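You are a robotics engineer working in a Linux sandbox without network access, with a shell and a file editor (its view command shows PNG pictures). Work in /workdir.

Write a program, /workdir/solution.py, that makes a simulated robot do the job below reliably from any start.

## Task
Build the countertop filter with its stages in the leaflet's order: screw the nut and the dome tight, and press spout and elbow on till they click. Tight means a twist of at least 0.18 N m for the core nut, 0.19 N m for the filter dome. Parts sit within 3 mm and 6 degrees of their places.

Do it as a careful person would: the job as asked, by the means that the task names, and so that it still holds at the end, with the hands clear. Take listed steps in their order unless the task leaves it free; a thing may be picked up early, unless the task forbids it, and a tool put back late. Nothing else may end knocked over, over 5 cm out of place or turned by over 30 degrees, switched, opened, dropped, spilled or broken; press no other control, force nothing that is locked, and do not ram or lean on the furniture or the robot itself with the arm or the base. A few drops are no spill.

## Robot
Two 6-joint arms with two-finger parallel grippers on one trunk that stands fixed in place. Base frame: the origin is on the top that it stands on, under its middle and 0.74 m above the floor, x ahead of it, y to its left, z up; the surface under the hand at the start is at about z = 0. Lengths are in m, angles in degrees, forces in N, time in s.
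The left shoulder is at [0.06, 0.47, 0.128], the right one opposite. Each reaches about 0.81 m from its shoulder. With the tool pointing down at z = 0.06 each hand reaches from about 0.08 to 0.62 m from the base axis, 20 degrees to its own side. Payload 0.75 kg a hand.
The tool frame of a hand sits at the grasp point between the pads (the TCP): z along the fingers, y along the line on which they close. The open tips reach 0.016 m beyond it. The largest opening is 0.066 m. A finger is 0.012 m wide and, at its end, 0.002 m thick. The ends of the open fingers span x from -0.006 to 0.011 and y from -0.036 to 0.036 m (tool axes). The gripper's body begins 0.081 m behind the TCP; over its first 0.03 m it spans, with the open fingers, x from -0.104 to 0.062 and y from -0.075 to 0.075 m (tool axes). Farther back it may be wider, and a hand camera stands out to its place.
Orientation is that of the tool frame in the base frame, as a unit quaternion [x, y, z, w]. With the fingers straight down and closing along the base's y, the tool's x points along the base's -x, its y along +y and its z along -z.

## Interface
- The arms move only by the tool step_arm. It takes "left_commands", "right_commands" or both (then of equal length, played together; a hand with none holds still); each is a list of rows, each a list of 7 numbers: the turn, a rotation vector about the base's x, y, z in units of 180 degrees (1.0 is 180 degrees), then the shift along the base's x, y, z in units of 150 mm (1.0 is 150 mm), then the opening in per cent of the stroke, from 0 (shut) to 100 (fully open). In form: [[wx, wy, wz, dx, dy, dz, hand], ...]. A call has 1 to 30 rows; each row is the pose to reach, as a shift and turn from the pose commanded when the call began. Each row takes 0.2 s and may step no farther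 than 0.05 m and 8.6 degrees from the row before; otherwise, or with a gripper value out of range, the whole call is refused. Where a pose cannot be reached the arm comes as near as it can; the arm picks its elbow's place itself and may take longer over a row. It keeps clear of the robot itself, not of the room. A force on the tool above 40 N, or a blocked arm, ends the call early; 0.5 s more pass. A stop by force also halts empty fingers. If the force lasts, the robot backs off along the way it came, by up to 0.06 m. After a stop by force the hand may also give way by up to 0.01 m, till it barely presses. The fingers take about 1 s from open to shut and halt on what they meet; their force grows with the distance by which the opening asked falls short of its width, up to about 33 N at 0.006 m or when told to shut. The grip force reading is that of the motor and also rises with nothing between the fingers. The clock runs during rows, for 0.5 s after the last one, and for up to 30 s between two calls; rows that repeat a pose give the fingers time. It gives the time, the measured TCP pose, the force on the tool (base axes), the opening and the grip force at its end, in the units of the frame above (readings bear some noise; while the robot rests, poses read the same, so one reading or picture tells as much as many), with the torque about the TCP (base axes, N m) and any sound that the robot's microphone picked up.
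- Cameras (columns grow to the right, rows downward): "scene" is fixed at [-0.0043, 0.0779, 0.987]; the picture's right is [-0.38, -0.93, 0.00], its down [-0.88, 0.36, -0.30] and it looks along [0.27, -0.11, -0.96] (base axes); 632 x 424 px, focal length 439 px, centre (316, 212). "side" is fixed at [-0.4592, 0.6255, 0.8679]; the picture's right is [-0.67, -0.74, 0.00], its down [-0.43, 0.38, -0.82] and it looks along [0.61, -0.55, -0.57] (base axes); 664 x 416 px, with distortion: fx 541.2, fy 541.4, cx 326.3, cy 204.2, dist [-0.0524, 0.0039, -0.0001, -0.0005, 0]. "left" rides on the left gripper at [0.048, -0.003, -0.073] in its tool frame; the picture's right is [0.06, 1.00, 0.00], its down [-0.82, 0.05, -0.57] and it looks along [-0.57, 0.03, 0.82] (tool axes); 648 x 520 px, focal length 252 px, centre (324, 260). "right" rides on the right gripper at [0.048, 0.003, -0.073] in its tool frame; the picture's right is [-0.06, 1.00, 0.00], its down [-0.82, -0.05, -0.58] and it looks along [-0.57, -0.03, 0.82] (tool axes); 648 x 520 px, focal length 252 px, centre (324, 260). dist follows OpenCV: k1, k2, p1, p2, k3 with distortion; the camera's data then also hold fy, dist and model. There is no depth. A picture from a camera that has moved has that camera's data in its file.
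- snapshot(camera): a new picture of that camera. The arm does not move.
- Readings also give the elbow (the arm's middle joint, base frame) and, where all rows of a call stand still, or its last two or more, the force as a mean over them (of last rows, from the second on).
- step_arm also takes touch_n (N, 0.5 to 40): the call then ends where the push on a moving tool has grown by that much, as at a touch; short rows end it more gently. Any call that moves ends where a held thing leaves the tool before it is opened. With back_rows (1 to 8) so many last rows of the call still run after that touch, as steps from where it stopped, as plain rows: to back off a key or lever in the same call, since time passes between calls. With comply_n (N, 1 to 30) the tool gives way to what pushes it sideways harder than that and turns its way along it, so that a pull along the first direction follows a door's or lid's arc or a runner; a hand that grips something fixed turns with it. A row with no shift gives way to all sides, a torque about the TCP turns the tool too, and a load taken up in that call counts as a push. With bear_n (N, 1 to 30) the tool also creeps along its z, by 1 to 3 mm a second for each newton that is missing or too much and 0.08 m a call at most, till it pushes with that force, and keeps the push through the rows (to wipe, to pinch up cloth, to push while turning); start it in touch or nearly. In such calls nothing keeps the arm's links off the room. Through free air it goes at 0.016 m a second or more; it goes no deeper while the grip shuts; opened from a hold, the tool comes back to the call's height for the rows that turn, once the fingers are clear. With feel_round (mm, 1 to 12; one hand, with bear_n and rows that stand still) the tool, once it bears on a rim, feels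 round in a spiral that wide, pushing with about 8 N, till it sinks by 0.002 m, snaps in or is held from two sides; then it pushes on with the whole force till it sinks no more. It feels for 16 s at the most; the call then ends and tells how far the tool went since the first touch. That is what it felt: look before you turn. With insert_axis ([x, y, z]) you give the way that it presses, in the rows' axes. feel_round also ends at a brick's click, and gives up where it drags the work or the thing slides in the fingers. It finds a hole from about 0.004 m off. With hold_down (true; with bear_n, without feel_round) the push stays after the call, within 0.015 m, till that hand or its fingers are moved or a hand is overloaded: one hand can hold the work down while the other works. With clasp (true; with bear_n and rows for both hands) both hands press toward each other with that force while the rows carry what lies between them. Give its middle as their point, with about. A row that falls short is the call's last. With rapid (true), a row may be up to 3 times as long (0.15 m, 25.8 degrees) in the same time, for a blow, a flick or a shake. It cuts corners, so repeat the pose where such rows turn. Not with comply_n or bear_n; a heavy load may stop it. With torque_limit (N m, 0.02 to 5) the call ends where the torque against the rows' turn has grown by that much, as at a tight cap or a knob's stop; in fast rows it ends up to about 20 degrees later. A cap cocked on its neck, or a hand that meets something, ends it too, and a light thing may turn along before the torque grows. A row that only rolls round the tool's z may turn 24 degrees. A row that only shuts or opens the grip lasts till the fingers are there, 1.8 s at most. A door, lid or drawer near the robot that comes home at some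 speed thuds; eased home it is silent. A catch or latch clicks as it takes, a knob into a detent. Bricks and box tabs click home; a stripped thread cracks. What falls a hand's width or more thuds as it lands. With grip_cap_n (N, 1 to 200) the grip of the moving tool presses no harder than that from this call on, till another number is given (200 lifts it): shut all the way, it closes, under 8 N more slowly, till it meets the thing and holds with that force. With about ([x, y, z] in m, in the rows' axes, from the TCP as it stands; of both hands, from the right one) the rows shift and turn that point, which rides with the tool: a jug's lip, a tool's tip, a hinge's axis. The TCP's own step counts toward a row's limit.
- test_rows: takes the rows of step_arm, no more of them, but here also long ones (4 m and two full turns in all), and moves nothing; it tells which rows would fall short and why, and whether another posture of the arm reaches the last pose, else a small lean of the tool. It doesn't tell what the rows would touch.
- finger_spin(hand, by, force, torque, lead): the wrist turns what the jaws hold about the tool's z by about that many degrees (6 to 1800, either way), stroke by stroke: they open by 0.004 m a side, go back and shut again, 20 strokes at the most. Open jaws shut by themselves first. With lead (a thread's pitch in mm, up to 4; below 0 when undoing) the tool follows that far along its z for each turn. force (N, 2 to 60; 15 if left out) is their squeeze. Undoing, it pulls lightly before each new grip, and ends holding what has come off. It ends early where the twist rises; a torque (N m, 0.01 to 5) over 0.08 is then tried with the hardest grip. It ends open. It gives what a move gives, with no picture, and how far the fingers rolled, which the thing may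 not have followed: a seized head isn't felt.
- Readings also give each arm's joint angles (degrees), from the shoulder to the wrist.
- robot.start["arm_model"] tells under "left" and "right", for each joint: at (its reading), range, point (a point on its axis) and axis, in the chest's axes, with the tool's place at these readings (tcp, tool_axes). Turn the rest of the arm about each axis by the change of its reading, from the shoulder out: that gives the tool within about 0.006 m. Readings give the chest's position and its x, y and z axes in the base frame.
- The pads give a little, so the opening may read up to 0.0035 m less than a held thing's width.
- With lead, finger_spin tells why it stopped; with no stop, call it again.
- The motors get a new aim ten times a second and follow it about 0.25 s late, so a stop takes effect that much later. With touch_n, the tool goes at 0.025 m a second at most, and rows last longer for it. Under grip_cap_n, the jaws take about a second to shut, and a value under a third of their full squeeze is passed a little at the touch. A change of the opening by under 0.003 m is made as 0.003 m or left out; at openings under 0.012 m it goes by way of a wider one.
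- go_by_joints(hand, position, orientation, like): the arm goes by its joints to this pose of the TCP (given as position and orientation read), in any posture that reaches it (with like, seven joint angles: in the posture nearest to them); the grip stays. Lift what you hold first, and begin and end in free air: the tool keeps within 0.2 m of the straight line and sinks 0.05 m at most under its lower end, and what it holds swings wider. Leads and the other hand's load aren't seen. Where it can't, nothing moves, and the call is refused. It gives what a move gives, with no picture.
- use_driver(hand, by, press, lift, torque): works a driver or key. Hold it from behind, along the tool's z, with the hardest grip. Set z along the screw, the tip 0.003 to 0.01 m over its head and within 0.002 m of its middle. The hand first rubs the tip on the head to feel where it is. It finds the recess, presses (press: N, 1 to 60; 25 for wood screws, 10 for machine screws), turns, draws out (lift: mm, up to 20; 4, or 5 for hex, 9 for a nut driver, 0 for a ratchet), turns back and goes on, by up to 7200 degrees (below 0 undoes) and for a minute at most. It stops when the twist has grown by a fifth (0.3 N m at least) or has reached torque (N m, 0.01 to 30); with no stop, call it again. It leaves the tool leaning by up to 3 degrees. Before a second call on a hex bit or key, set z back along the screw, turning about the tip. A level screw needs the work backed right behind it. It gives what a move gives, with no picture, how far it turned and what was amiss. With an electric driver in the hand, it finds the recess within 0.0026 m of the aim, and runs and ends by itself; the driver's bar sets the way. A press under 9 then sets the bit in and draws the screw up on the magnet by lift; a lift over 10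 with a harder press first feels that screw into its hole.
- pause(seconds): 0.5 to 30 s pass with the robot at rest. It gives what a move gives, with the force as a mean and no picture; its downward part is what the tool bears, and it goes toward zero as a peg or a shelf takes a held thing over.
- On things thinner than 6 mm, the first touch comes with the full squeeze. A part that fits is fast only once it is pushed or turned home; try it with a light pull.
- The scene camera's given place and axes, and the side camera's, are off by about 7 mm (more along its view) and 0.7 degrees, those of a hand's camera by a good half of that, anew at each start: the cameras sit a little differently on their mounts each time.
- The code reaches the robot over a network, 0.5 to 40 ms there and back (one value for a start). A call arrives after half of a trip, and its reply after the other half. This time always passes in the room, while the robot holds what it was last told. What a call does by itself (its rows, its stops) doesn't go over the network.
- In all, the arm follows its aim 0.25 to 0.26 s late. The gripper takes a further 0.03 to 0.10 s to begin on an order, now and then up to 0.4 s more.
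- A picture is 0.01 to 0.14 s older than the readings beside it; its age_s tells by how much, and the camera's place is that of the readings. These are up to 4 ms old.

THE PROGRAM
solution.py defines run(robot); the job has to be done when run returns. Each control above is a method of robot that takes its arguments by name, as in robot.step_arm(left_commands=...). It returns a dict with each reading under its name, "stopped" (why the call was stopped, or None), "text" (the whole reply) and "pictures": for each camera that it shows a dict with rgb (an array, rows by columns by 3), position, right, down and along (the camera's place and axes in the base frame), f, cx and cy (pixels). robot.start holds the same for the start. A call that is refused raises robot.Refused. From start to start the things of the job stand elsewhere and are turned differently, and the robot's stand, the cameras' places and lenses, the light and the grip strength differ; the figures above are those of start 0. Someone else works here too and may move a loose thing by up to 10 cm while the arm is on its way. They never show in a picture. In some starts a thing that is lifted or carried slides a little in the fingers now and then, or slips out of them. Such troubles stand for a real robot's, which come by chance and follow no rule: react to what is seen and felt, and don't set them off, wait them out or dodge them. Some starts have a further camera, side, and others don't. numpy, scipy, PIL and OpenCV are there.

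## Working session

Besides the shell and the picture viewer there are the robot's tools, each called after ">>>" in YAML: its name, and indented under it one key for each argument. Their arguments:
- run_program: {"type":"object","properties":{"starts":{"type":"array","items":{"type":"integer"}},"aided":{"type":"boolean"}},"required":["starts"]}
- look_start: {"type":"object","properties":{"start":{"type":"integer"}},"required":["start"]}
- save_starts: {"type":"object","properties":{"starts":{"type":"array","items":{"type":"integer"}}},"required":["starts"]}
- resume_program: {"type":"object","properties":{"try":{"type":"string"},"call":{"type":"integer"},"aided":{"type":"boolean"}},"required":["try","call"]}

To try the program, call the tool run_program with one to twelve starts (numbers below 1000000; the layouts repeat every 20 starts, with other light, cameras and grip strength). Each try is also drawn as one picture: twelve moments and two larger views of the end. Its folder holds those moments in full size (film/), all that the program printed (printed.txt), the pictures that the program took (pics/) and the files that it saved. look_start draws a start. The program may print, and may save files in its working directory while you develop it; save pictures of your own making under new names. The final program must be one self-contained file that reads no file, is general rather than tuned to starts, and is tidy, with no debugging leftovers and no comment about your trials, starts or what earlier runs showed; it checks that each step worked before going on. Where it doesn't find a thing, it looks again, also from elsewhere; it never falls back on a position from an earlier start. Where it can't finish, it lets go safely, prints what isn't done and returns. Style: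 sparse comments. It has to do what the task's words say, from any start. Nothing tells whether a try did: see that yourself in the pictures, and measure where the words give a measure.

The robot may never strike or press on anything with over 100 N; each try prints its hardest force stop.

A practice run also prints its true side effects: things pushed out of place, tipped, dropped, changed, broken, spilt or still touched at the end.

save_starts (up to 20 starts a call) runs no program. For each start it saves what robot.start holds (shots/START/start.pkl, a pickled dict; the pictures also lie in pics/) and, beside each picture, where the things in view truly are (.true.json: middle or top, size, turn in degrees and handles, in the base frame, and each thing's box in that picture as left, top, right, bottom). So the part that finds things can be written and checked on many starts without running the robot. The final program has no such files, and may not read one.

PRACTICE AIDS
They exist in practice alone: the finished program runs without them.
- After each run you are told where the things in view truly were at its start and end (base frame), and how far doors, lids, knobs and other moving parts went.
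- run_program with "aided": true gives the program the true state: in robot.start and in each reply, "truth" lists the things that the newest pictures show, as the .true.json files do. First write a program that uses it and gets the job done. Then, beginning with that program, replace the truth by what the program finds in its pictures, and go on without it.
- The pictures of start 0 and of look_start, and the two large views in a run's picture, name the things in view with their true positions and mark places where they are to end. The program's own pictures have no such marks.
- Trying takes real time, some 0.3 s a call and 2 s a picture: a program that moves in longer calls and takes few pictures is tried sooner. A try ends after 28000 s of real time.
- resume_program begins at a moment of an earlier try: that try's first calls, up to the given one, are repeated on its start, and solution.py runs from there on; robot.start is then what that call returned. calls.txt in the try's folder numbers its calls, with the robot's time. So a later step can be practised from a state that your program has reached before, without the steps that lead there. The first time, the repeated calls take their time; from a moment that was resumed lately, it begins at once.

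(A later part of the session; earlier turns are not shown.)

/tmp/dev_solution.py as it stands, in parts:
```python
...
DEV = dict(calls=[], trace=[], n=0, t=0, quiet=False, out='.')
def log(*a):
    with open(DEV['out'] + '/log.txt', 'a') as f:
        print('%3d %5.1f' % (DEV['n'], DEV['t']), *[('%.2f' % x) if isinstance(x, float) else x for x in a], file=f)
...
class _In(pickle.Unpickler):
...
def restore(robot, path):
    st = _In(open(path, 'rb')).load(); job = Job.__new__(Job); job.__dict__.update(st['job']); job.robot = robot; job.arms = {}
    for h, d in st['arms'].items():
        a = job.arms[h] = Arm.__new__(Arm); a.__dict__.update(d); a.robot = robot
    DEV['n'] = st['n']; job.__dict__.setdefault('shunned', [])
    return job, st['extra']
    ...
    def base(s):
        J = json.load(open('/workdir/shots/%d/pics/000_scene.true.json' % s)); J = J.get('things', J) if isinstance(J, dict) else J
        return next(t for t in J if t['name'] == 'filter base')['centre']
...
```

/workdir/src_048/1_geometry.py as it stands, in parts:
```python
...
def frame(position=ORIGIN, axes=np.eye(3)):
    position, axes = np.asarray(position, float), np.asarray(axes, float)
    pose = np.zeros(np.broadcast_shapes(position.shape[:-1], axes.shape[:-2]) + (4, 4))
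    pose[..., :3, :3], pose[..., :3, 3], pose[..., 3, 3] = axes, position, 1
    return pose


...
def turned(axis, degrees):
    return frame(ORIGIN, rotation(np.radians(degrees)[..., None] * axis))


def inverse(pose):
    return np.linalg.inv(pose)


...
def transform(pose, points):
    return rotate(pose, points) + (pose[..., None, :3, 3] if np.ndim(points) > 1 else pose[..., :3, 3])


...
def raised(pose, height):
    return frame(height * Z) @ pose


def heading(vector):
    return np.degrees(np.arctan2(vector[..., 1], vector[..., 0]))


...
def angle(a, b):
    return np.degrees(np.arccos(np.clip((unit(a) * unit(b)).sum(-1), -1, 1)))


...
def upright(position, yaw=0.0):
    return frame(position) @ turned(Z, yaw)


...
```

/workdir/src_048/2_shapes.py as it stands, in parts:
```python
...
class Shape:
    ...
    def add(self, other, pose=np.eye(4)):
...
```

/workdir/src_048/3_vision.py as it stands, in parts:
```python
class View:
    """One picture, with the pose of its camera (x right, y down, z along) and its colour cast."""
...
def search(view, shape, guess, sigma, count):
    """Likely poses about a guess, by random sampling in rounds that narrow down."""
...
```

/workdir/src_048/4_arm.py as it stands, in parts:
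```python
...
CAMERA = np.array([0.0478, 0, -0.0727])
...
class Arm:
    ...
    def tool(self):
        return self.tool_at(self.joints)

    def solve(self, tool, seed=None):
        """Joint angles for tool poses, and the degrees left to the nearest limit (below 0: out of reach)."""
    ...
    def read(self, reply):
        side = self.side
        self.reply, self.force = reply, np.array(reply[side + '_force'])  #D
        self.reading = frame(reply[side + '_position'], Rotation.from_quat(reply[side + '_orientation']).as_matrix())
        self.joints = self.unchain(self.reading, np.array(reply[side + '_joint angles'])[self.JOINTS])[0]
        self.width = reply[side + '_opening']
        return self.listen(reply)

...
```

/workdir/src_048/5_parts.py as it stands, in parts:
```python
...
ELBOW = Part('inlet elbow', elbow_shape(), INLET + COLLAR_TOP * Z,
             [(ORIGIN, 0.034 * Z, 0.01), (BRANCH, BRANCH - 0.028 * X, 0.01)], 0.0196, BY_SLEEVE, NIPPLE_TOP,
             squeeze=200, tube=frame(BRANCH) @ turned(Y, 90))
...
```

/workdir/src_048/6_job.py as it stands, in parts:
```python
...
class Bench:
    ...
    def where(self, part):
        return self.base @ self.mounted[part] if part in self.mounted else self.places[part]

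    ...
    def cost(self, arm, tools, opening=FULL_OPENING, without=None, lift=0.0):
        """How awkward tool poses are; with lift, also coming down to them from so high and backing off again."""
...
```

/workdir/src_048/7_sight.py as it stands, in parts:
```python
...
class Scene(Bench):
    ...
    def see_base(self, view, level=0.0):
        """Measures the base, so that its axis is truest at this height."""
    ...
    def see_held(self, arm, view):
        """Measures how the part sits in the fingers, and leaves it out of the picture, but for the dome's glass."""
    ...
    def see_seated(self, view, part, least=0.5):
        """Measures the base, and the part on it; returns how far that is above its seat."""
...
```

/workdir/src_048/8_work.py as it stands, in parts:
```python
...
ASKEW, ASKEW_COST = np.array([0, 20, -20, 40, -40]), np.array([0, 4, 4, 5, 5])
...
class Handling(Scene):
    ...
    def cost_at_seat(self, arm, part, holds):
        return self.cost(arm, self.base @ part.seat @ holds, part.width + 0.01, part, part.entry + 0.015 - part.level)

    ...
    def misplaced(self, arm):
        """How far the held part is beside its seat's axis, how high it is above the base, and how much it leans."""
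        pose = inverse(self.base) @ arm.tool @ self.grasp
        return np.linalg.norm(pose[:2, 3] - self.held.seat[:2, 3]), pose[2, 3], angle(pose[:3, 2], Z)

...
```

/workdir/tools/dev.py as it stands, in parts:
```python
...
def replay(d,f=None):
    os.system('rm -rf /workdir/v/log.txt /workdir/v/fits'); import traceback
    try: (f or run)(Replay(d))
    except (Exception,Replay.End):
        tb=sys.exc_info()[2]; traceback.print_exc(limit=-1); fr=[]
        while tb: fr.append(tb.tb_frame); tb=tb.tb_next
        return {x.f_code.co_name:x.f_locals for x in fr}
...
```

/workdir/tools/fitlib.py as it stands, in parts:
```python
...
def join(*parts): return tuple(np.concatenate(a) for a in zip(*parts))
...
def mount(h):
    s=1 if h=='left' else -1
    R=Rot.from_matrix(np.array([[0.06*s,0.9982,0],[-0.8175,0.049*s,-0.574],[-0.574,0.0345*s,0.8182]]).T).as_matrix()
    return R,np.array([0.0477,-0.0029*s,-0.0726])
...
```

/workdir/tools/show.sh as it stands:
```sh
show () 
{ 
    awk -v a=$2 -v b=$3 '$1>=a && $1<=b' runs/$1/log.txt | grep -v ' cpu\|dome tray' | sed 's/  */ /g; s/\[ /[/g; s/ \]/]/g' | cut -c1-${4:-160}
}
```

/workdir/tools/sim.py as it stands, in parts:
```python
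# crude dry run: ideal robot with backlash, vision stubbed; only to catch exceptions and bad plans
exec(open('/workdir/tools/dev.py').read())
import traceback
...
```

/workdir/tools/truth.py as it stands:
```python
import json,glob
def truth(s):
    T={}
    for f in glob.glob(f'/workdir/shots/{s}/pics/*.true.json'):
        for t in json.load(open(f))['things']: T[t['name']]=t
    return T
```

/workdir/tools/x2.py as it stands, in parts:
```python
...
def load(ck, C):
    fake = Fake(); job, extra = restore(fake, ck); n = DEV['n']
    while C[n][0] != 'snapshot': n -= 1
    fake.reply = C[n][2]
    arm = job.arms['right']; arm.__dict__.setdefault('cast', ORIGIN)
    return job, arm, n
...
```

```bash
cd /workdir && cat > tools/off.py <<'E'
exec(open('/workdir/tools/dev.py').read())
def picture(run,n,side):
    f='/workdir/runs/%s/pics/%03d_%s'%(run,n,side); p=json.load(open(f+'.json')); p['rgb']=cv2.imread(f+'.png')[...,::-1].copy(); return p
def look(job,run,n,side,width):
    a=job.arms[side]; p=picture(run,n,side); DEV['n']=n
    class R:
        def snapshot(s,camera): return dict(pictures={side:p},text='')
    a.robot=R(); a.width=width
    place=View(p).place; a.joints=a.solve(frame(a.origin)@place@inverse(a.given_mount))[0]
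    return a.look()
def fresh(): os.system('rm -rf %s/log.txt %s/fits'%(DEV['out'],DEV['out']))
def dump(w=170):
    import re
    for l in open(DEV['out']+'/log.txt'): print(re.sub(' +',' ',l.rstrip()).replace('[ ','[').replace(' ]',']')[:w])
E
cat > /tmp/c321.py <<'E'
exec(open('/workdir/tools/off.py').read()); fresh()
job,_=restore(None,'/workdir/runs/050_start321/ck_657_inlet_elbow_loose.pkl'); a=job.arms['right']; R='049_start321'
job.base=upright([0.329,-0.128,0],-155)
job.mounted[ELBOW]=raised(ELBOW.seat,0.001)@turned(Z,20)
for n,w in ((718,0.0316),(722,0.04),(739,0.04),(754,.04),(757,.04),(772,.04),(775,.04),(792,.04),(795,.04)):
    v=look(job,R,n,'right',w)
    try: job.see_seated(v,ELBOW); log('tool in elbow',1000*(inverse(job.where(ELBOW))@a.tool)[:3,3],(inverse(job.where(ELBOW))@a.tool)[:3,2], 'joints',a.joints, 'room', a.solve(a.tool,a.joints)[1])
    except Trouble as t: log(t)
dump()
E
python3 /tmp/c321.py
```

```text
718 0.0 base q 0.68 n 434 c 0.15 [328.59 -127.04 0.59] tilt [0.11 -0.17] yaw -154.6 moved [-0.41 0.96 0.59]
718 0.0 seated q 0.81 n 83 c 0.71 [393.21 -118.82 31.06] tilt [0.07 0.26] yaw -113.4 off [0.03 -0.34 1.06] [-0.23 0.16 41.2]
718 0.0 tool in elbow [-31.44 13.36 76.7] [0.16 -0.24 -0.96] joints [43.08 55.16 25.29 11.4 111.63 -19.86] room 14.36923264662596
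722 0.0 base q 0.82 n 242 c 0.29 [329.34 -126.33 0.4] tilt [0.21 -0.16] yaw -154.8 moved [0.75 0.71 -0.19]
722 0.0 seated q 0.92 n 114 c 0.74 [394.32 -117.6 31.23] tilt [0.7 -0.49] yaw -113.8 off [0.36 0.39 1.43] [0.72 0.49 40.96]
722 0.0 tool in elbow [-26.97 11.67 75.16] [0.2 -0.23 -0.95] joints [43.14 57.02 22.15 11.27 114.47 158.19] room 11.530908057914758
739 0.0 base q 0.68 n 789 c 0.08 [326.4 -128.83 0.08] tilt [0.09 -0.07] yaw -154.7 moved [-2.95 -2.5 -0.32]
739 0.0 seated q 0.90 n 93 c 0.32 [391.66 -119.84 29.14] tilt [-0.02 2.59] yaw -111.8 off [0.67 0.57 -0.34] [-2.48 0.95 42.89]
739 0.0 tool in elbow [86.98 -27.05 184.62] [-0.41 0.13 -0.9] joints [46.66 -5.84 101.96 1.37 58.29 0.75] room 22.40789991884677
754 0.0 base q 0.68 n 784 c 0.09 [326.58 -128.76 -0.15] tilt [0.05 -0.04] yaw -154.8 moved [0.18 0.07 -0.24]
754 0.0 seated q 0.92 n 93 c 0.29 [392.56 -119.48 28.28] tilt [-0.42 4.1] yaw -112.2 off [1.37 0.98 -0.96] [-4.06 1.13 42.68]
754 0.0 tool in elbow [94.38 -22.27 184.94] [-0.44 0.12 -0.89] joints [46.06 -6.42 102.49 1.89 57.87 0.21] room 21.433267917970262
757 0.0 base q 0.81 n 200 c 0.27 [327.47 -128.06 -0.23] tilt [0.16 -0.15] yaw -154.7 moved [0.89 0.7 -0.08]
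757 0.0 seated q 0.82 n 117 c 0.70 [392.99 -119.96 31.33] tilt [-1.17 3.57] yaw -111.1 off [0.91 -0.28 2.16] [-3.85 0.25 43.62]
757 0.0 tool in elbow [-18.58 15.08 70.82] [0.02 -0.25 -0.97] joints [42.78 42.74 49.15 11.03 94.71 156.96] room 18.0439497724783
772 0.0 base q 0.69 n 784 c 0.09 [327.04 -128.53 0.02] tilt [-0.05 -0.09] yaw -154.8 moved [-0.43 -0.47 0.24]
772 0.0 seated q 0.89 n 94 c 0.31 [392.48 -119.97 29.09] tilt [-1.15 5.21] yaw -113.0 off [0.82 0.27 -0.32] [-5.4 0.81 41.85]
772 0.0 tool in elbow [94.9 -17.08 184.] [-0.45 0.1 -0.89] joints [46.26 -6.09 102. 1.52 58.06 0.14] room 21.96011956837098
775 0.0 base q 0.76 n 222 c 0.26 [327.36 -128.2 -0.14] tilt [0.21 -0.28] yaw -154.8 moved [0.32 0.33 -0.15]
775 0.0 seated q 0.86 n 115 c 0.73 [392.34 -120.34 31.] tilt [-1.21 4.33] yaw -112.1 off [0.37 -0.47 1.74] [-4.58 0.47 42.75]
775 0.0 tool in elbow [-19.05 14.39 71.94] [0.02 -0.25 -0.97] joints [43.32 43.34 47.9 10.02 95.85 158.65] room 16.352411780268994
792 0.0 base q 0.69 n 792 c 0.08 [327.41 -128.42 0.06] tilt [-0.07 -0.11] yaw -155.0 moved [0.06 -0.22 0.2]
792 0.0 seated q 0.93 n 94 c 0.30 [392.46 -120.23 29.45] tilt [-0.92 5.22] yaw -112.4 off [0.4 0.14 -0.01] [-5.32 1.07 42.67]
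792 0.0 tool in elbow [95.94 -18.67 181.04] [-0.44 0.1 -0.89] joints [46.15 -6.13 102.42 1.5 57.92 0.38] room 21.89017227101528
795 0.0 base q 0.83 n 223 c 0.29 [327.68 -128.12 -0.27] tilt [0.24 -0.21] yaw -154.8 moved [0.27 0.31 -0.33]
795 0.0 seated q 0.86 n 118 c 0.69 [392.5 -119.99 30.64] tilt [-1.11 3.74] yaw -110.7 off [0.21 -0.21 1.51] [-3.99 0.39 44.09]
795 0.0 tool in elbow [-20.48 11.97 76.15] [0.09 -0.2 -0.98] joints [45.1 46.27 41.75 6.31 101.25 158.21] room 16.78579181551754
```

```bash
cd /workdir && awk '$1>=700 && $1<=800 {printf "%s:%s%s ", $1,$2,($4=="snapshot"?"S":"")}' runs/049_start315/calls.txt; echo; cat > /tmp/c315.py <<'E'
exec(open('/workdir/tools/off.py').read()); fresh()
job,_=restore(None,'/workdir/runs/050_start315/ck_722_inlet_elbow_above.pkl'); a=job.arms['right']; R='049_start315'
job.base=frame([-0.004,0.004,0])@job.base@turned(Z,-2); a.opening=0
log('firm',job.firm, 1000*job.grasp[:3,3], job.grasp[:3,2], job.grasp[:3,0])
for n in (765,770,778,780,783,792,799,802,808,811,818,824,832):
    v=look(job,R,n,'right',0.0174)
    try:
        job.see_held(a,v); job.see_base(v,job.misplaced(a)[1])
        P=inverse(job.base@ELBOW.seat)@a.tool@job.grasp
        log('   elbow in seat',1000*P[:3,3],np.degrees(P[:2,2]),'yaw %.1f'%heading(P[:,0]),'tool',1000*a.tool[:3,3])
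    except Trouble as t: log(t)
dump()
E
python3 /tmp/c315.py; . tools/show.sh; show 050_start315 702 745 150
```

```text
700:1054.6 701:1054.6S 702:1056.7 703:1057.6 704:1058.9 705:1059.8 706:1061.2 707:1062.4 708:1063.7 709:1068.5 710:1068.5S 711:1072.3 712:1073.2 713:1074.2 714:1075.1 715:1075.1S 716:1080.3 717:1081.2 718:1082.2 719:1083.1 720:1084.0 721:1084.9 722:1084.9S 723:1088.6 724:1088.6S 725:1092.5 726:1093.4 727:1093.4S 728:1098.5 729:1099.8 730:1101.2 731:1102.5 732:1104.0 733:1105.8 734:1107.5 735:1109.2 736:1109.2S 737:1113.7 738:1114.6 739:1116.5 740:1121.5 741:1121.5S 742:1134.8 743:1134.8S 744:1139.4 745:1140.3 746:1140.4S 747:1145.0 748:1146.0 749:1146.9 750:1147.8 751:1148.7 752:1148.8S 753:1154.1 754:1155.0 755:1155.0S 756:1159.8 757:1160.7 758:1161.7 759:1162.6 760:1163.5 761:1164.4 762:1164.4S 763:1169.4 764:1170.8 765:1172.1 766:1173.0 767:1174.5 768:1174.6S 769:1179.2 770:1180.5 771:1181.8 772:1183.2 773:1184.5 774:1185.8 775:1185.8S 776:1189.9 777:1190.8 778:1192.5 779:1192.6S 780:1196.7 781:1197.6 782:1198.5 783:1200.3 784:1204.4 785:1204.5S 786:1215.7 787:1215.7S 788:1221.0 789:1221.0S 790:1230.8 791:1230.8S 792:1237.2 793:1238.1 794:1239.0 795:1240.8 796:1246.1 797:1246.1S 798:1260.0 799:1260.0S 800:1268.2 
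722 0.0 firm False [12.12 -6.44 37.3] [0.32 0.26 -0.91] [0.94 -0. 0.33]
765 0.0 held q 0.51 n 82 c 0.15 [-0.33 0.02 -0.21] tilt [0.49 -0.02] yaw -2.0 turned [0.01 0.49 -2.02]
765 0.0 base q 0.65 n 269 c 0.19 [307.73 -94.52 -2.03] tilt [0.03 -0.12] yaw 158.6 moved [5.76 -6.66 -0.27]
765 0.0 elbow in seat [-15.74 3.04 28.99] [-0.97 0.76] yaw 0.5 tool [394.46 -155.43 87.13]
770 0.0 (wide search, near had 0.55)
770 0.0 held q 0.70 n 81 c 0.14 [-1.92 -0. -1.36] tilt [-2.35 -0.05] yaw -3.5 turned [0.12 -2.34 -3.47]
770 0.0 base q 0.63 n 330 c 0.17 [307.24 -94.14 -2.08] tilt [0.03 -0.11] yaw 158.6 moved [-0.53 0.51 -0.05]
770 0.0 elbow in seat [1.27 0.06 18.7] [-1.07 0.24] yaw -0.4 tool [378.56 -145.95 78.17]
778 0.0 held q 0.53 n 83 c 0.11 [-0.09 0.09 -0.37] tilt [1.58 -0.09] yaw -2.6 turned [0.06 1.58 -2.64]
778 0.0 base q 0.61 n 258 c 0.20 [307.54 -93.8 -1.53] tilt [0.07 -0.18] yaw 158.6 moved [0.27 0.43 0.54]
778 0.0 elbow in seat [-2.46 4.75 19.05] [4.34 -9.03] yaw -0.9 tool [379.98 -145.78 79.68]
780 0.0 held q 0.63 n 83 c 0.12 [-0.25 0.04 -0.17] tilt [2.98 -0.02] yaw -2.5 turned [-0.04 2.98 -2.47]
780 0.0 base q 0.60 n 243 c 0.20 [307.81 -93.98 -1.37] tilt [0.07 0.17] yaw 158.6 moved [0.21 -0.02 0.16]
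780 0.0 elbow in seat [-2.78 5.49 19.16] [3.23 -10.59] yaw -0.6 tool [381.24 -145.74 79.7]
783 0.0 held q 0.63 n 83 c 0.12 [-0.17 0.08 0.02] tilt [3.82 -0.01] yaw -2.6 turned [-0.07 3.82 -2.64]
783 0.0 base q 0.57 n 240 c 0.20 [307.76 -93.69 -1.42] tilt [-0.05 0.09] yaw 158.5 moved [-0.1 0.15 -0.05]
783 0.0 elbow in seat [-2.91 3.59 19.99] [2.39 -9.55] yaw -0.7 tool [382.09 -144.73 80.22]
792 0.0 (wide search, near had 0.42)
792 0.0 held q 0.70 n 99 c 0.42 [1.83 0.05 -3.04] tilt [23.11 -0.8] yaw -6.4 turned [-0.42 23.81 -5.92]
792 0.0 base q 0.66 n 134 c 0.26 [307.28 -93.27 -1.49] tilt [0.16 -0.02] yaw 158.7 moved [-0.44 0.35 -0.07]
792 0.0 elbow in seat [-7.52 5.4 11.88] [-16.47 -7.] yaw 0.0 tool [389.08 -149.53 62.41]
799 0.0 held q 0.58 n 99 c 0.28 [0.59 -0.39 -0.48] tilt [2.64 -0.18] yaw 0.2 turned [0.18 2.64 0.15]
799 0.0 (wide search, near had 0.36)
799 0.0 base q 0.67 n 176 c 0.25 [291.27 -86.2 -1.29] tilt [0.47 -0.1] yaw 155.4 moved [-16.12 7.08 0.2]
799 0.0 elbow in seat [-16.37 5.34 26.87] [-0.51 -2.36] yaw 20.2 tool [371.57 -142.78 83.66]
802 0.0 held q 0.66 n 99 c 0.21 [0.64 -0.42 -0.37] tilt [2.06 -0.24] yaw 0.1 turned [0.24 2.06 0.12]
802 0.0 base q 0.55 n 216 c 0.19 [291.64 -86.02 -1.01] tilt [0.29 -0.04] yaw 155.4 moved [-0.09 0.28 0.29]
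802 0.0 elbow in seat [-1.8 1.89 18.87] [2.87 -1.96] yaw 21.1 tool [358.48 -132.52 76.94]
808 0.0 held q 0.67 n 99 c 0.22 [0.62 -0.38 -0.43] tilt [2.73 -0.18] yaw 0.2 turned [0.18 2.73 0.16]
808 0.0 base q 0.42 n 199 c 0.19 [291.41 -85.75 -0.62] tilt [0.38 0.18] yaw 155.3 moved [-0.48 0.3 0.39]
808 0.0 the base is not where it was
811 0.0 held q 0.62 n 99 c 0.22 [0.6 -0.43 -0.39] tilt [1.83 -0.26] yaw 0.1 turned [0.26 1.83 0.08]
811 0.0 base q 0.54 n 219 c 0.18 [291.69 -85.79 -0.52] tilt [0.65 0.04] yaw 155.2 moved [-0.2 0.25 0.48]
811 0.0 elbow in seat [-0.76 -0.04 18.85] [2.59 0.53] yaw 20.4 tool [358.11 -131.72 77.65]
818 0.0 held q 0.63 n 97 c 0.22 [0.63 -0.39 -0.42] tilt [2.65 -0.17] yaw 0.0 turned [0.17 2.66 0.02]
818 0.0 base q 0.55 n 208 c 0.20 [292.04 -86.22 -1.39] tilt [0.42 -0.26] yaw 155.5 moved [-0.21 -0.46 -0.86]
818 0.0 elbow in seat [-1.57 0.82 18.16] [2.56 -1.94] yaw 20.8 tool [359.24 -131.95 75.78]
824 0.0 held q 0.63 n 99 c 0.24 [0.37 -0.62 -0.8] tilt [2.79 -0.29] yaw 0.4 turned [0.3 2.79 0.39]
824 0.0 base q 0.49 n 185 c 0.19 [291.68 -86.14 -0.84] tilt [0.52 -0.13] yaw 155.8 moved [-0.7 0.28 0.55]
824 0.0 elbow in seat [-2.68 1.23 12.68] [3.03 -3.95] yaw 20.0 tool [359.79 -131.27 70.99]
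832 0.0 held q 0.51 n 101 c 0.28 [0.62 0.02 -0.47] tilt [1.53 -0.02] yaw -3.0 turned [-0.02 1.53 -3.02]
832 0.0 base q 0.60 n 162 c 0.21 [291.4 -85.59 -0.77] tilt [0.59 -0.03] yaw 155.5 moved [-0.66 0.65 0.07]
832 0.0 elbow in seat [-5.57 -0.77 3.42] [4.28 -1.7] yaw 19.9 tool [362.12 -131.33 62.18]
702 1039.0 base q 0.80 n 468 c 0.16 [307.51 -89.05 -0.19] tilt [0.13 0.39] yaw 160.8 moved [0.13 -0.02 0.05]
702 1039.0 seated q 0.81 n 121 c 0.46 [255.8 -49.78 29.78] tilt [-0.03 0.36] yaw 161.2 off [0.27 0. 0.57] [-0.36 -0.03 0.42]
702 1039.0 ===== inlet elbow
702 1039.0 detour 0.03
702 1039.0 travel right [300.04 -353.33 204.08] margin 5.9 [17.05 134.04] 25
704 1047.5 spot inlet elbow q 0.88 n 83 c 0.66 [265.15 -389.78 2.11] tilt [-0.02 -0.01] yaw -90.4
704 1047.5 plan inlet elbow [57] 1.50 2.94
704 1047.5 travel right [267.29 -364.37 55.99] margin 4.0 [136.8 20.3] 12
706 1054.2 inlet elbow q 0.71 n 82 c 0.64 [265.53 -389.81 3.23] tilt [0.52 1.36] yaw -88.9 moved [0.38 -0.03 1.12]
709 1057.3 settle 3 [-0.22 0.44 -0.01] [-0.12 0.04 0.24]
709 1057.3 lower 14.55 push 3.3 [-0.22 0.44] [-0.12 0.04 0.24] [3.6 3.5 -3.7] 42.00
710 1058.6 lower 8.22 push -0.2 [0.49 -0.66] [0.16 -0.18 -0.05] [1.4 0. 2.6] 42.00
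711 1060.0 lower 2.37 push 0.8 [-0.63 -0.18] [0.21 0.04 -0.13] [0. 1.4 3.1] 42.00
712 1061.1 lower -0.25 push -0.7 [0.57 0.23] [-0.16 0.03 0.31] [0.7 1.2 2.5] 42.00
712 1061.1 settle 0 [0.57 0.23 0.25] [-0.16 0.03 0.31]
713 1062.2 gripped 17.40 28.50
714 1063.6 travel right [398.38 -150.28 88.9] margin 4.0 [29.04 15.28] 20
716 1068.4 held q 0.62 n 85 c 0.12 [-0. -0.02 -0.57] tilt [2.15 0.04] yaw -0.3 turned [-0.05 2.15 -0.3]
716 1068.4 base q 0.70 n 237 c 0.21 [306.24 -91.97 -1.55] tilt [0.27 0.05] yaw 161.0 moved [-1.27 -2.92 -1.36]
716 1068.4 misplaced [20.5 57.97 2.29]
718 1072.5 settle 2 [-0.53 -0.58 0.98] [-0.06 0.1 0.28]
719 1072.5 held q 0.67 n 84 c 0.10 [-0.97 -0.13 -1.07] tilt [0.47 -0.15] yaw 0.0 turned [0.15 0.47 0.04]
719 1072.5 base q 0.65 n 288 c 0.19 [306.28 -91.75 -1.6] tilt [0.08 -0.12] yaw 161.2 moved [-0.23 0.18 -0.05]
719 1072.5 misplaced [1.73 46.57 1.74]
721 1079.1 settle 2 [-0.55 0.28 0.74] [0.14 -0.49 -0.07]
722 1079.1 held q 0.67 n 84 c 0.11 [-0.97 -0.12 -1.05] tilt [0.56 -0.18] yaw 0.1 turned [0.18 0.56 0.07]
722 1079.1 base q 0.65 n 312 c 0.18 [305.81 -91.63 -1.76] tilt [0.2 -0.28] yaw 161.2 moved [-0.53 0.22 -0.16]
722 1079.1 misplaced [0.64 48.61 0.68]
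722 1079.1 ===== inlet elbow above
722 1079.1 lower 16.96 push 0.5 [-0.65 0.51] [0.08 -0.68 -0.07] [-9.6 -5. -1.4] 17.40
723 1084.6 lower 15.23 push 2.3 [-0.72 -1.29] [0.05 -0.19 -0.32] [-0.3 -1. 3.4] 17.40
724 1085.9 lower 7.51 push -1.3 [0.5 0.02] [-0.04 0.32 0.18] [4. 2.2 2.5] 17.40
725 1087.2 lower 5.62 push 2.1 [0.47 0.22] [-0.16 0.21 0.28] [-5.2 -4.7 1.5] 17.40
726 1088.5 lower 0.68 push -0.8 [0.22 -0.04] [0.06 -0.01 -0.26] [-7.9 -5.1 -0.1] 17.40
727 1088.5 held q 0.70 n 84 c 0.11 [-0.39 -0.07 -0.77] tilt [1.55 -0.08] yaw -0.1 turned [0.08 1.55 -0.1]
727 1088.5 base q 0.62 n 244 c 0.20 [306.09 -91.65 -1.79] tilt [-0.06 -0.2] yaw 161.2 moved [0.11 0.22 -0.02]
727 1088.5 misplaced [1.2 32.83 1.08]
731 1095.5 base q 0.65 n 298 c 0.19 [305.99 -91.24 -2.62] tilt [-0.13 -0.28] yaw 160.9 moved [-0.06 0.52 -0.83]
731 1095.5 seated q 0.95 n 83 c 0.18 [357.69 -130.82 27.98] tilt [0.69 -0.4] yaw 163.0 off [-0.36 -0.4 1.2] [0.41 0.69 2.06]
731 1095.5 askew 2.06
731 1095.5 ===== inlet elbow loose
731 1095.5 come to inlet elbow right [0.98 42.43]
731 1095.5 travel right [368.89 -147.01 120.41] margin 4.2 [29.17 40.78] 23
733 1105.6 base q 0.74 n 491 c 0.15 [306.89 -91.16 -1.6] tilt [0.04 -0.3] yaw 161.0 moved [0.89 0.08 1.03]
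733 1105.6 seated q 0.88 n 112 c 0.36 [358.89 -130.49 29.19] tilt [0.16 -0.71] yaw 162.7 off [-0.14 -0.28 1.39] [0.71 0.15 1.63]
736 1111.1 settle 2 [-0.34 -0.73 -0.31] [-0.21 0.03 0.04]
736 1111.1 lower 15.31 push -0.3 [-0.34 -0.73] [-0.21 0.03 0.04] [7.6 6.4 -0.8] 6.70
737 1112.4 lower 9.61 push -1.5 [1.03 0.32] [0.32 -0.16 -0.08] [1.7 1.4 3.6] 6.70
738 1113.8 lower 8.05 push 2.0 [-0.26 -1.52] [-0.37 -0.09 0.32] [3.7 2.1 10.1] 7.20
739 1115.1 lower 8.05 push 3.3 [-0.34 -1.52] [-0.49 0.01 0.09] [1.2 1.9 9.9] 7.20
740 1116.2 lower 7.78 push 8.2 [0.06 0.29] [-0.22 -0.02 0.15] [-2.6 -1.3 14.2] 7.00
741 1117.4 lower 7.21 push 12.9 [-0.66 0.7] [-0.02 0.15 -0.] [-3.7 -3.1 17.3] 7.00
742 1118.5 >> step_arm ['heard: snap']
742 1118.5 lower 6.42 push 17.4 [-0.06 0.22] [0.06 -0.16 -0.07] [-5.4 -4.1 22.2] 7.00
745 1121.9 base q 0.76 n 561 c 0.14 [306.99 -91.45 -1.57] tilt [-0.04 -0.25] yaw 161.0 moved [0.1 -0.29 0.03]
745 1121.9 seated q 0.85 n 111 c 0.35 [359.14 -130.59 27.94] tilt [0.22 -0.6] yaw 162.8 off [0.02 -0.07 0.11] [0.61 0.21 1.77]
745 1121.9 travel right [199.9 -459.8 288.] margin 4.0 [37.67 25.2] 23
```

```bash
cd /workdir && grep -l "early" exp/*.py; ls -d runs/*/ | sed 's/runs\///; s/_start.*//' | sort | uniq -c | tail -25 | tr '\n' ' '; echo; python3 - <<'E'
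import glob,re
for d in sorted(glob.glob('runs/0[345]*_start*/log.txt')):
    if int(d[5:8])<34: continue
    L=open(d).read().split('\n'); a=[i for i,l in enumerate(L) if '===== core seal above' in l]
    if not a: continue
    b=[i for i,l in enumerate(L) if '===== sediment' in l]; seg=L[a[0]:b[0] if b else None]
    out=[]; stage=0
    for i,l in enumerate(seg):
        if 'missed' in l: out.append('M(%s)'%re.search(r'lower +(\S+)',seg[i-1]).group(1))
        if ' held ' in l:
            t=re.search(r'turned \[ *(\S+) +(\S+)',l)
            if t and abs(float(t.group(2)))>3: out.append('tip%s'%t.group(2))
        if ' press ' in l: out.append('P%.0f'%float(l.split('press')[1].split()[0]))
        if 'TROUBLE' in l: out.append('T')
    print(d[5:-8],' '.join(out))
E
```

```text
exp/f3.py
exp/final_039.py
exp/final_048.py
exp/final_049.py
      2 021       4 022       2 023       1 024       1 025       1 026       1 027       6 028       6 029       7 030      12 031       1 032      12 033      12 034       8 035       1 036      12 037       4 038      12 039      12 045       4 046       1 047      12 048      12 049       3 050 
034_start21 
034_start22 tip7.22
034_start23 
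034_start24 tip26.94 T T T T T
034_start26 T T T T T
034_start28 
034_start29 
034_start31 
034_start32 tip26.43 T tip4.09 tip-3.1 T T T T
034_start35 
034_start37 
034_start39 
035_start23 P43
035_start24 M(3.07) P129 P124 P120
035_start26 P142 P138 P134 P129 P125 P121 T P115 P112 P106 P106 P46 P42
035_start28 P47
035_start29 P134 P121 P117
035_start32 P46 P44
035_start35 M(8.02) P133 P64 P59
035_start39 P44
037_start40 P45
037_start41 P44
037_start42 P44
037_start43 M(2.32) P46 P44 P43
037_start44 P44
037_start45 P133 P129 P129
037_start46 P45
037_start47 P46
037_start48 P45
037_start49 P45
037_start50 P45
037_start51 P46
038_start56 M(1.67) tip6.37 M(1.77) tip3.67 P46
038_start60 M(3.45) P45
038_start63 P137 P134 P132
038_start70 P45
045_start202 P44
045_start208 M(1.86) M(2.29) P45
045_start217 P45
045_start218 P45
045_start227 P46
045_start231 P44
045_start235 M(2.40) P45
045_start236 P46
045_start240 M(2.53) P45
045_start241 P46
045_start244 P64 P60 P59
045_start53 P47
046_start202 P44
046_start227 P44
046_start241 P46
046_start45 P45
050_start315 P129
050_start321 P49
050_start324 M(1.61) tip14.45 P44
```

```bash
cd /workdir && cat > /tmp/e1.py <<'E'
exec(open('/workdir/tools/dev.py').read())
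import re
for d in sorted(glob.glob('/workdir/runs/0[345]*_start*/log.txt')):
    if int(d[14:17])<35: continue
    L=open(d).read().split('\n'); a=[i for i,l in enumerate(L) if 'plan inlet' in l]
    if not a: continue
    cks=sorted(glob.glob(d[:-7]+'ck_*elbow_above.pkl'))
    ang=''
    if cks:
        job,ex=restore(None,cks[0]); T=inverse(job.grasp); cam=transform(T,job.arms['right'].mount[:3,3]); v=cam-0.017*Z
        ang='sight %.0f az %.0f yaw %d'%(angle(v,Z),heading(v),ex['yaw'])
    out=[]
    for l in L[a[0]:]:
        if 'plan inlet' in l: out.append('plan'+''.join(l.split()[5:-2])+'/'+l.split()[-1])
        if 'missed' in l: out.append('M')
        if 'wide' in l: out.append('W')
        if ' held q' in l:
            t=re.search(r'turned \[ *(\S+) +(\S+) +(\S+)\]',l); out.append('%s(%.0f,%.0f)'%(l.split()[4][1:],float(t.group(2)),float(t.group(3))))
        if 'TROUBLE' in l: out.append('T')
        if 'askew' in l: out.append('ask%.0f'%float(l.split()[-1]))
    print(d[14:-8].replace('start',''),ang,' '.join(out)[:150])
E
python3 /tmp/e1.py
```

```text
035_23 sight 17 az -60 yaw 0 plan[95]/9.24 .80(0,0) .77(1,-0) .77(1,0) M .79(1,-0) .76(2,-0) ask2
035_24 sight 7 az -130 yaw 0 plan[5]/2.23 .66(0,0) .70(1,0) .71(2,0) .67(-0,0) ask1
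035_26 sight 39 az 35 yaw 0 plan[45]/8.62 .78(1,-0) .81(1,-1) M .77(0,-2) M .77(2,-0) .87(1,-0) ask4 ask2
035_28 sight 31 az -108 yaw 0 plan[109]/4.69 .85(0,1) .87(1,1) M .71(2,-1) .83(1,-2) ask2
035_29 sight 9 az 178 yaw 0 plan[5]/2.14 .66(-0,0) .65(-0,0) M .64(0,0) .65(0,0) ask1
035_32 sight 17 az -96 yaw 0 plan[93]/4.42 .82(2,0) .73(2,0) .75(2,0) .74(1,0) ask4 ask3
035_35 sight 13 az 112 yaw 0 plan[57]/2.99 .69(-0,-1) .65(0,-1) .67(0,-1) .68(0,-1) ask0
035_39 sight 56 az 170 yaw 0 plan[64]/5.05 .82(0,-2) .89(1,-1) .84(1,-2) ask2
037_40 sight 9 az -161 yaw 0 plan[5]/1.99 .70(-1,0) .71(-1,0) .71(-0,0) .74(-0,0) .74(-0,0) M .68(-1,0) M .73(-1,0) M .73(-1,0) M .69(-1,0) M .68(-2,0) M .69(-2,0) .61(-2,0) ask1
037_41 sight 50 az 128 yaw 0 plan[22]/9.89 .66(2,-1) .67(2,-2) .63(2,-1) ask1
037_42 sight 15 az 51 yaw 0 plan[59]/5.56 .76(1,1) .66(0,1) .68(1,1) ask1
037_43 sight 20 az -57 yaw 0 plan[95]/9.24 .55(-1,-1) .62(2,-0) .64(2,-1) W .71(1,8) ask4 ask7 ask3
037_44 sight 8 az -160 yaw 0 plan[5]/2.27 .72(-1,0) .70(0,0) .70(0,0) .74(0,0) ask0
037_45 sight 7 az -162 yaw 0 plan[5]/3.36 .72(1,-0) .72(1,-0) .74(1,-0) .74(1,-0) .72(1,-0) .75(-1,-0) ask0
037_46 sight 34 az 44 yaw 0 plan[45]/8.74 .70(2,-1) .77(2,-1) M .76(2,-1) .79(2,-1) ask3 ask1Traceback (most recent call last):
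  File "/tmp/e1.py", line 18, in <module>
    t=re.search(r'turned \[ *(\S+) +(\S+) +(\S+)\]',l); out.append('%s(%.0f,%.0f)'%(l.split()[4][1:],float(t.group(2)),float(t.group(3))))
                                                                                                           ^^^^^^^
AttributeError: 'NoneType' object has no attribute 'group'
```

```bash
cd /workdir && sed -i "s/(\\\\S+)\\\\]',l)/([^] ]+)',l)/; s/<35: continue/<37: continue/" /tmp/e1.py && python3 /tmp/e1.py | tail -n +8
```

```text
037_47 sight 29 az 56 yaw 0 plan[43]/5.30 .68(-1,-1) .76(-0,-0) .70(-0,-0) ask2
037_48 sight 59 az 156 yaw 0 plan[44]/4.73 .85(7,4) .77(7,3) .78(6,4) ask0
037_49 sight 6 az -175 yaw 0 plan[5]/2.15 .77(-0,-0) .76(-0,-0) .76(-0,-0) M .73(-0,-0) .74(-0,-0) ask1
037_51 sight 13 az 143 yaw 0 plan[57]/3.02 .66(-3,-4) .62(-4,-2) .62(-3,-3) .57(1,-1) W .78(-8,-5) .61(-3,-3) ask2
038_56 sight 6 az -167 yaw 0 plan[5]/2.28 .65(-0,0) .70(-1,0) M .73(-0,0) M .71(-0,0) M .70(-1,0) .71(0,0) ask0
038_60 sight 9 az -156 yaw 0 plan[5]/2.12 .67(1,-0) .76(1,-0) .76(1,-0) ask1
038_63 sight 15 az -62 yaw 0 plan[95]/8.96 .67(1,2) .69(1,2) .61(1,2) ask1
038_70 sight 6 az -169 yaw 0 plan[5]/2.59 .73(0,0) .74(-0,0) M .70(-2,0) .65(-1,0) ask1
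045_202 sight 13 az 66 yaw 0 plan[59]/6.40 .64(0,0) .65(1,0) .64(0,0) .69(1,0) ask3 ask3
045_208 sight 32 az -113 yaw 0 plan[109]/4.19 .87(0,1) .84(0,1) .81(-0,0) ask2
045_217 sight 54 az 168 yaw 0 plan[64]/3.93 .82(-0,0) .85(-0,-0) .82(-2,-1) ask1
045_218 sight 2 az -137 yaw 0 plan[7]/3.71 .69(-1,0) .78(0,-0) .76(0,-0) M .76(0,-0) .70(-0,0) ask3
045_227 sight 26 az 54 yaw 0 plan[43]/5.16 .73(-0,-1) .71(0,-1) .81(0,-0) ask4 ask1
045_231 sight 12 az 101 yaw 0 plan[57]/3.02 .72(0,-0) .73(1,0) M .72(1,0) M .72(2,1) M .65(4,0) M .63(5,-1) M W .70(22,-4) M .64(1,3) W .72(-3,-1) ask0
045_235 sight 14 az 132 yaw 0 plan[57]/3.00 T plan[57]/2.98 plan[57]/3.01 .69(-3,-3) .68(-3,-2) .70(-3,-2) M .70(-3,-2) M .65(0,-2) M .69(1,-1) .67(3,-1) ask1
045_236 sight 5 az -174 yaw 0 plan[5]/2.32 .65(-1,0) .64(-1,-0) .66(-0,-0) .58(-0,-0) ask1
045_240 sight 5 az -162 yaw 0 plan[5]/2.12 .64(-0,0) .64(0,0) .71(1,-0) M .67(0,0) M .66(0,0) .64(0,0) ask1
045_244 sight 5 az -172 yaw 0 plan[5]/2.26 .65(-1,0) .70(-0,0) .68(-0,0) ask0
045_53 sight 10 az -170 yaw 0 plan[5]/3.49 .66(-0,0) .71(0,0) .63(0,0) ask1
046_202 sight 11 az 63 yaw 0 plan[59]/6.61 .66(-2,-3) .61(-1,-2) .60(-1,-2) M .61(-2,1) .60(-1,-2) ask4 ask5 ask1
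046_227 sight 26 az 55 yaw 0 plan[43]/5.25 .76(-0,-1) .70(0,-0) M .71(7,2) M .64(7,2) W .71(0,-8) ask1
046_241 sight 52 az 178 yaw 0 plan[82]/9.13 .83(0,-1) .78(0,-1) .83(-0,-1) .80(-2,0) ask2
046_45 sight 56 az 170 yaw 0 plan[64]/3.61 .79(2,-2) .80(2,-2) .80(3,-1) .80(2,-3) .76(2,-2) M .80(3,-2) M .82(2,-3) .83(3,-2) ask1
050_315 sight 13 az 81 yaw 0 plan[57]/2.94 .62(2,-0) .67(0,0) .67(1,0) .70(2,-0) ask2
050_321 sight 54 az 176 yaw 0 plan[82]/10.19 .86(0,0) .85(0,0) .85(0,0) .90(0,0) ask0
050_324 sight 11 az 114 yaw 0 plan[5]/2.25 T plan[57]/3.24 .55(-1,-2) .60(-2,-2) .64(-2,-2) .63(2,-1) .60(-2,-2) M .59(-1,-3) M .62(-1,-2) .66(-0,-2) ask1
```

```bash
cd /workdir && cat > /tmp/e2.py <<'E'
exec(open('/workdir/tools/dev.py').read())
done=set()
H=ELBOW.grasps; sight=angle(transform(H,CAMERA)-0.017*Z,Z)
for d in sorted(glob.glob('/workdir/runs/0[345]*_start*/ck_*_inlet_elbow.pkl'))[::-1]:
    s=int(d.split('start')[1].split('/')[0])
    if s%20 in done: continue
    done.add(s%20)
    job,_=restore(None,d); arm=job.arms['right']; job.shunned=[]; part=ELBOW
    if part not in job.places: done.discard(s%20); continue
    c=job.cost(arm,job.places[part]@H,part.width+0.02,part,0.05)+part.penalty
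    cs=job.cost_at_seat(arm,part,turned(Z,ASKEW)@H[:,None])+ASKEW_COST
    t=c+cs.min(1); o=np.argsort(t)[:6]
    print('%2d'%(s%20),' '.join('%d:s%.0f,y%d,%.1f'%(k,sight[k],ASKEW[cs[k].argmin()],t[k]) for k in o if t[k]<30))
E
python3 /tmp/e2.py | sort -n
```

```text
 0 93:s14,y0,4.9 102:s62,y0,4.9 111:s28,y0,5.2 120:s65,y0,5.3 7:s2,y0,5.3 109:s30,y0,5.4
 1 98:s46,y-40,12.5 80:s45,y40,16.2 96:s39,y-40,17.2 112:s39,y-20,22.3 130:s49,y0,23.3 78:s36,y40,27.7
 2 59:s15,y0,6.6 60:s39,y20,10.5 62:s46,y0,11.0 75:s3,y-40,13.0 77:s6,y-40,14.1 82:s53,y-40,14.5
 3 95:s15,y0,9.0 7:s2,y40,10.4 75:s3,y40,10.9 113:s29,y0,11.0 93:s14,y20,11.1 82:s53,y40,11.8
 4 5:s7,y0,2.3 3:s11,y0,2.4 1:s21,y0,2.9 73:s12,y0,3.1 7:s2,y0,3.2 57:s14,y0,3.3
 5 82:s53,y0,5.3 134:s58,y0,5.4 136:s63,y0,5.7 131:s42,y0,6.4 64:s54,y0,6.8 118:s58,y0,7.3
 6 131:s42,y0,7.3 113:s29,y0,8.2 95:s15,y0,9.3 117:s37,y-40,11.5 115:s32,y-20,12.3 112:s39,y-40,12.5
 7 132:s53,y0,8.8 95:s15,y0,9.4 130:s49,y-20,10.5 135:s48,y-20,11.1 114:s45,y-20,12.3 111:s28,y20,12.4
 8 109:s30,y0,4.5 93:s14,y0,5.3 107:s35,y0,5.3 42:s45,y0,5.4 125:s46,y0,5.6 91:s18,y0,5.6
 9 5:s7,y0,2.1 3:s11,y0,2.2 1:s21,y0,2.6 7:s2,y0,2.9 73:s12,y0,3.0 8:s66,y0,3.0
10 5:s7,y0,2.6 3:s11,y0,2.9 73:s12,y0,3.1 7:s2,y0,3.2 57:s14,y0,3.3 55:s18,y0,3.3
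11 57:s14,y0,3.0 8:s66,y0,3.2 39:s28,y0,3.5 84:s61,y0,3.7 41:s29,y0,3.7 66:s62,y0,3.8
12 93:s14,y0,4.4 91:s18,y0,4.8 111:s28,y0,7.4 102:s62,y0,7.6 5:s7,y20,7.7 3:s11,y20,7.8
13 64:s54,y0,5.4 82:s53,y0,5.4 136:s63,y0,6.4 138:s69,y0,6.6 118:s58,y0,6.8 129:s42,y0,6.8
14 57:s14,y0,3.5 55:s18,y0,3.5 66:s62,y0,3.6 64:s54,y0,3.6 46:s58,y0,3.7 39:s28,y0,3.8
15 82:s53,y0,6.0 102:s62,y0,6.6 93:s14,y0,7.5 95:s15,y0,8.3 77:s6,y0,9.0 100:s54,y-20,9.2
16 102:s62,y0,4.9 93:s14,y0,5.1 7:s2,y0,5.3 75:s3,y0,5.5 5:s7,y0,5.6 82:s53,y0,5.7
17 64:s54,y0,3.9 44:s51,y0,4.3 43:s32,y0,4.6 42:s45,y0,4.6 46:s58,y0,4.8 82:s53,y0,5.4
18 7:s2,y0,3.7 5:s7,y0,4.2 91:s18,y0,4.2 75:s3,y0,4.3 109:s30,y0,4.6 93:s14,y0,4.8
19 77:s6,y0,11.0 82:s53,y-40,11.7 96:s39,y-40,18.6 79:s16,y40,19.3 80:s45,y0,25.1
```

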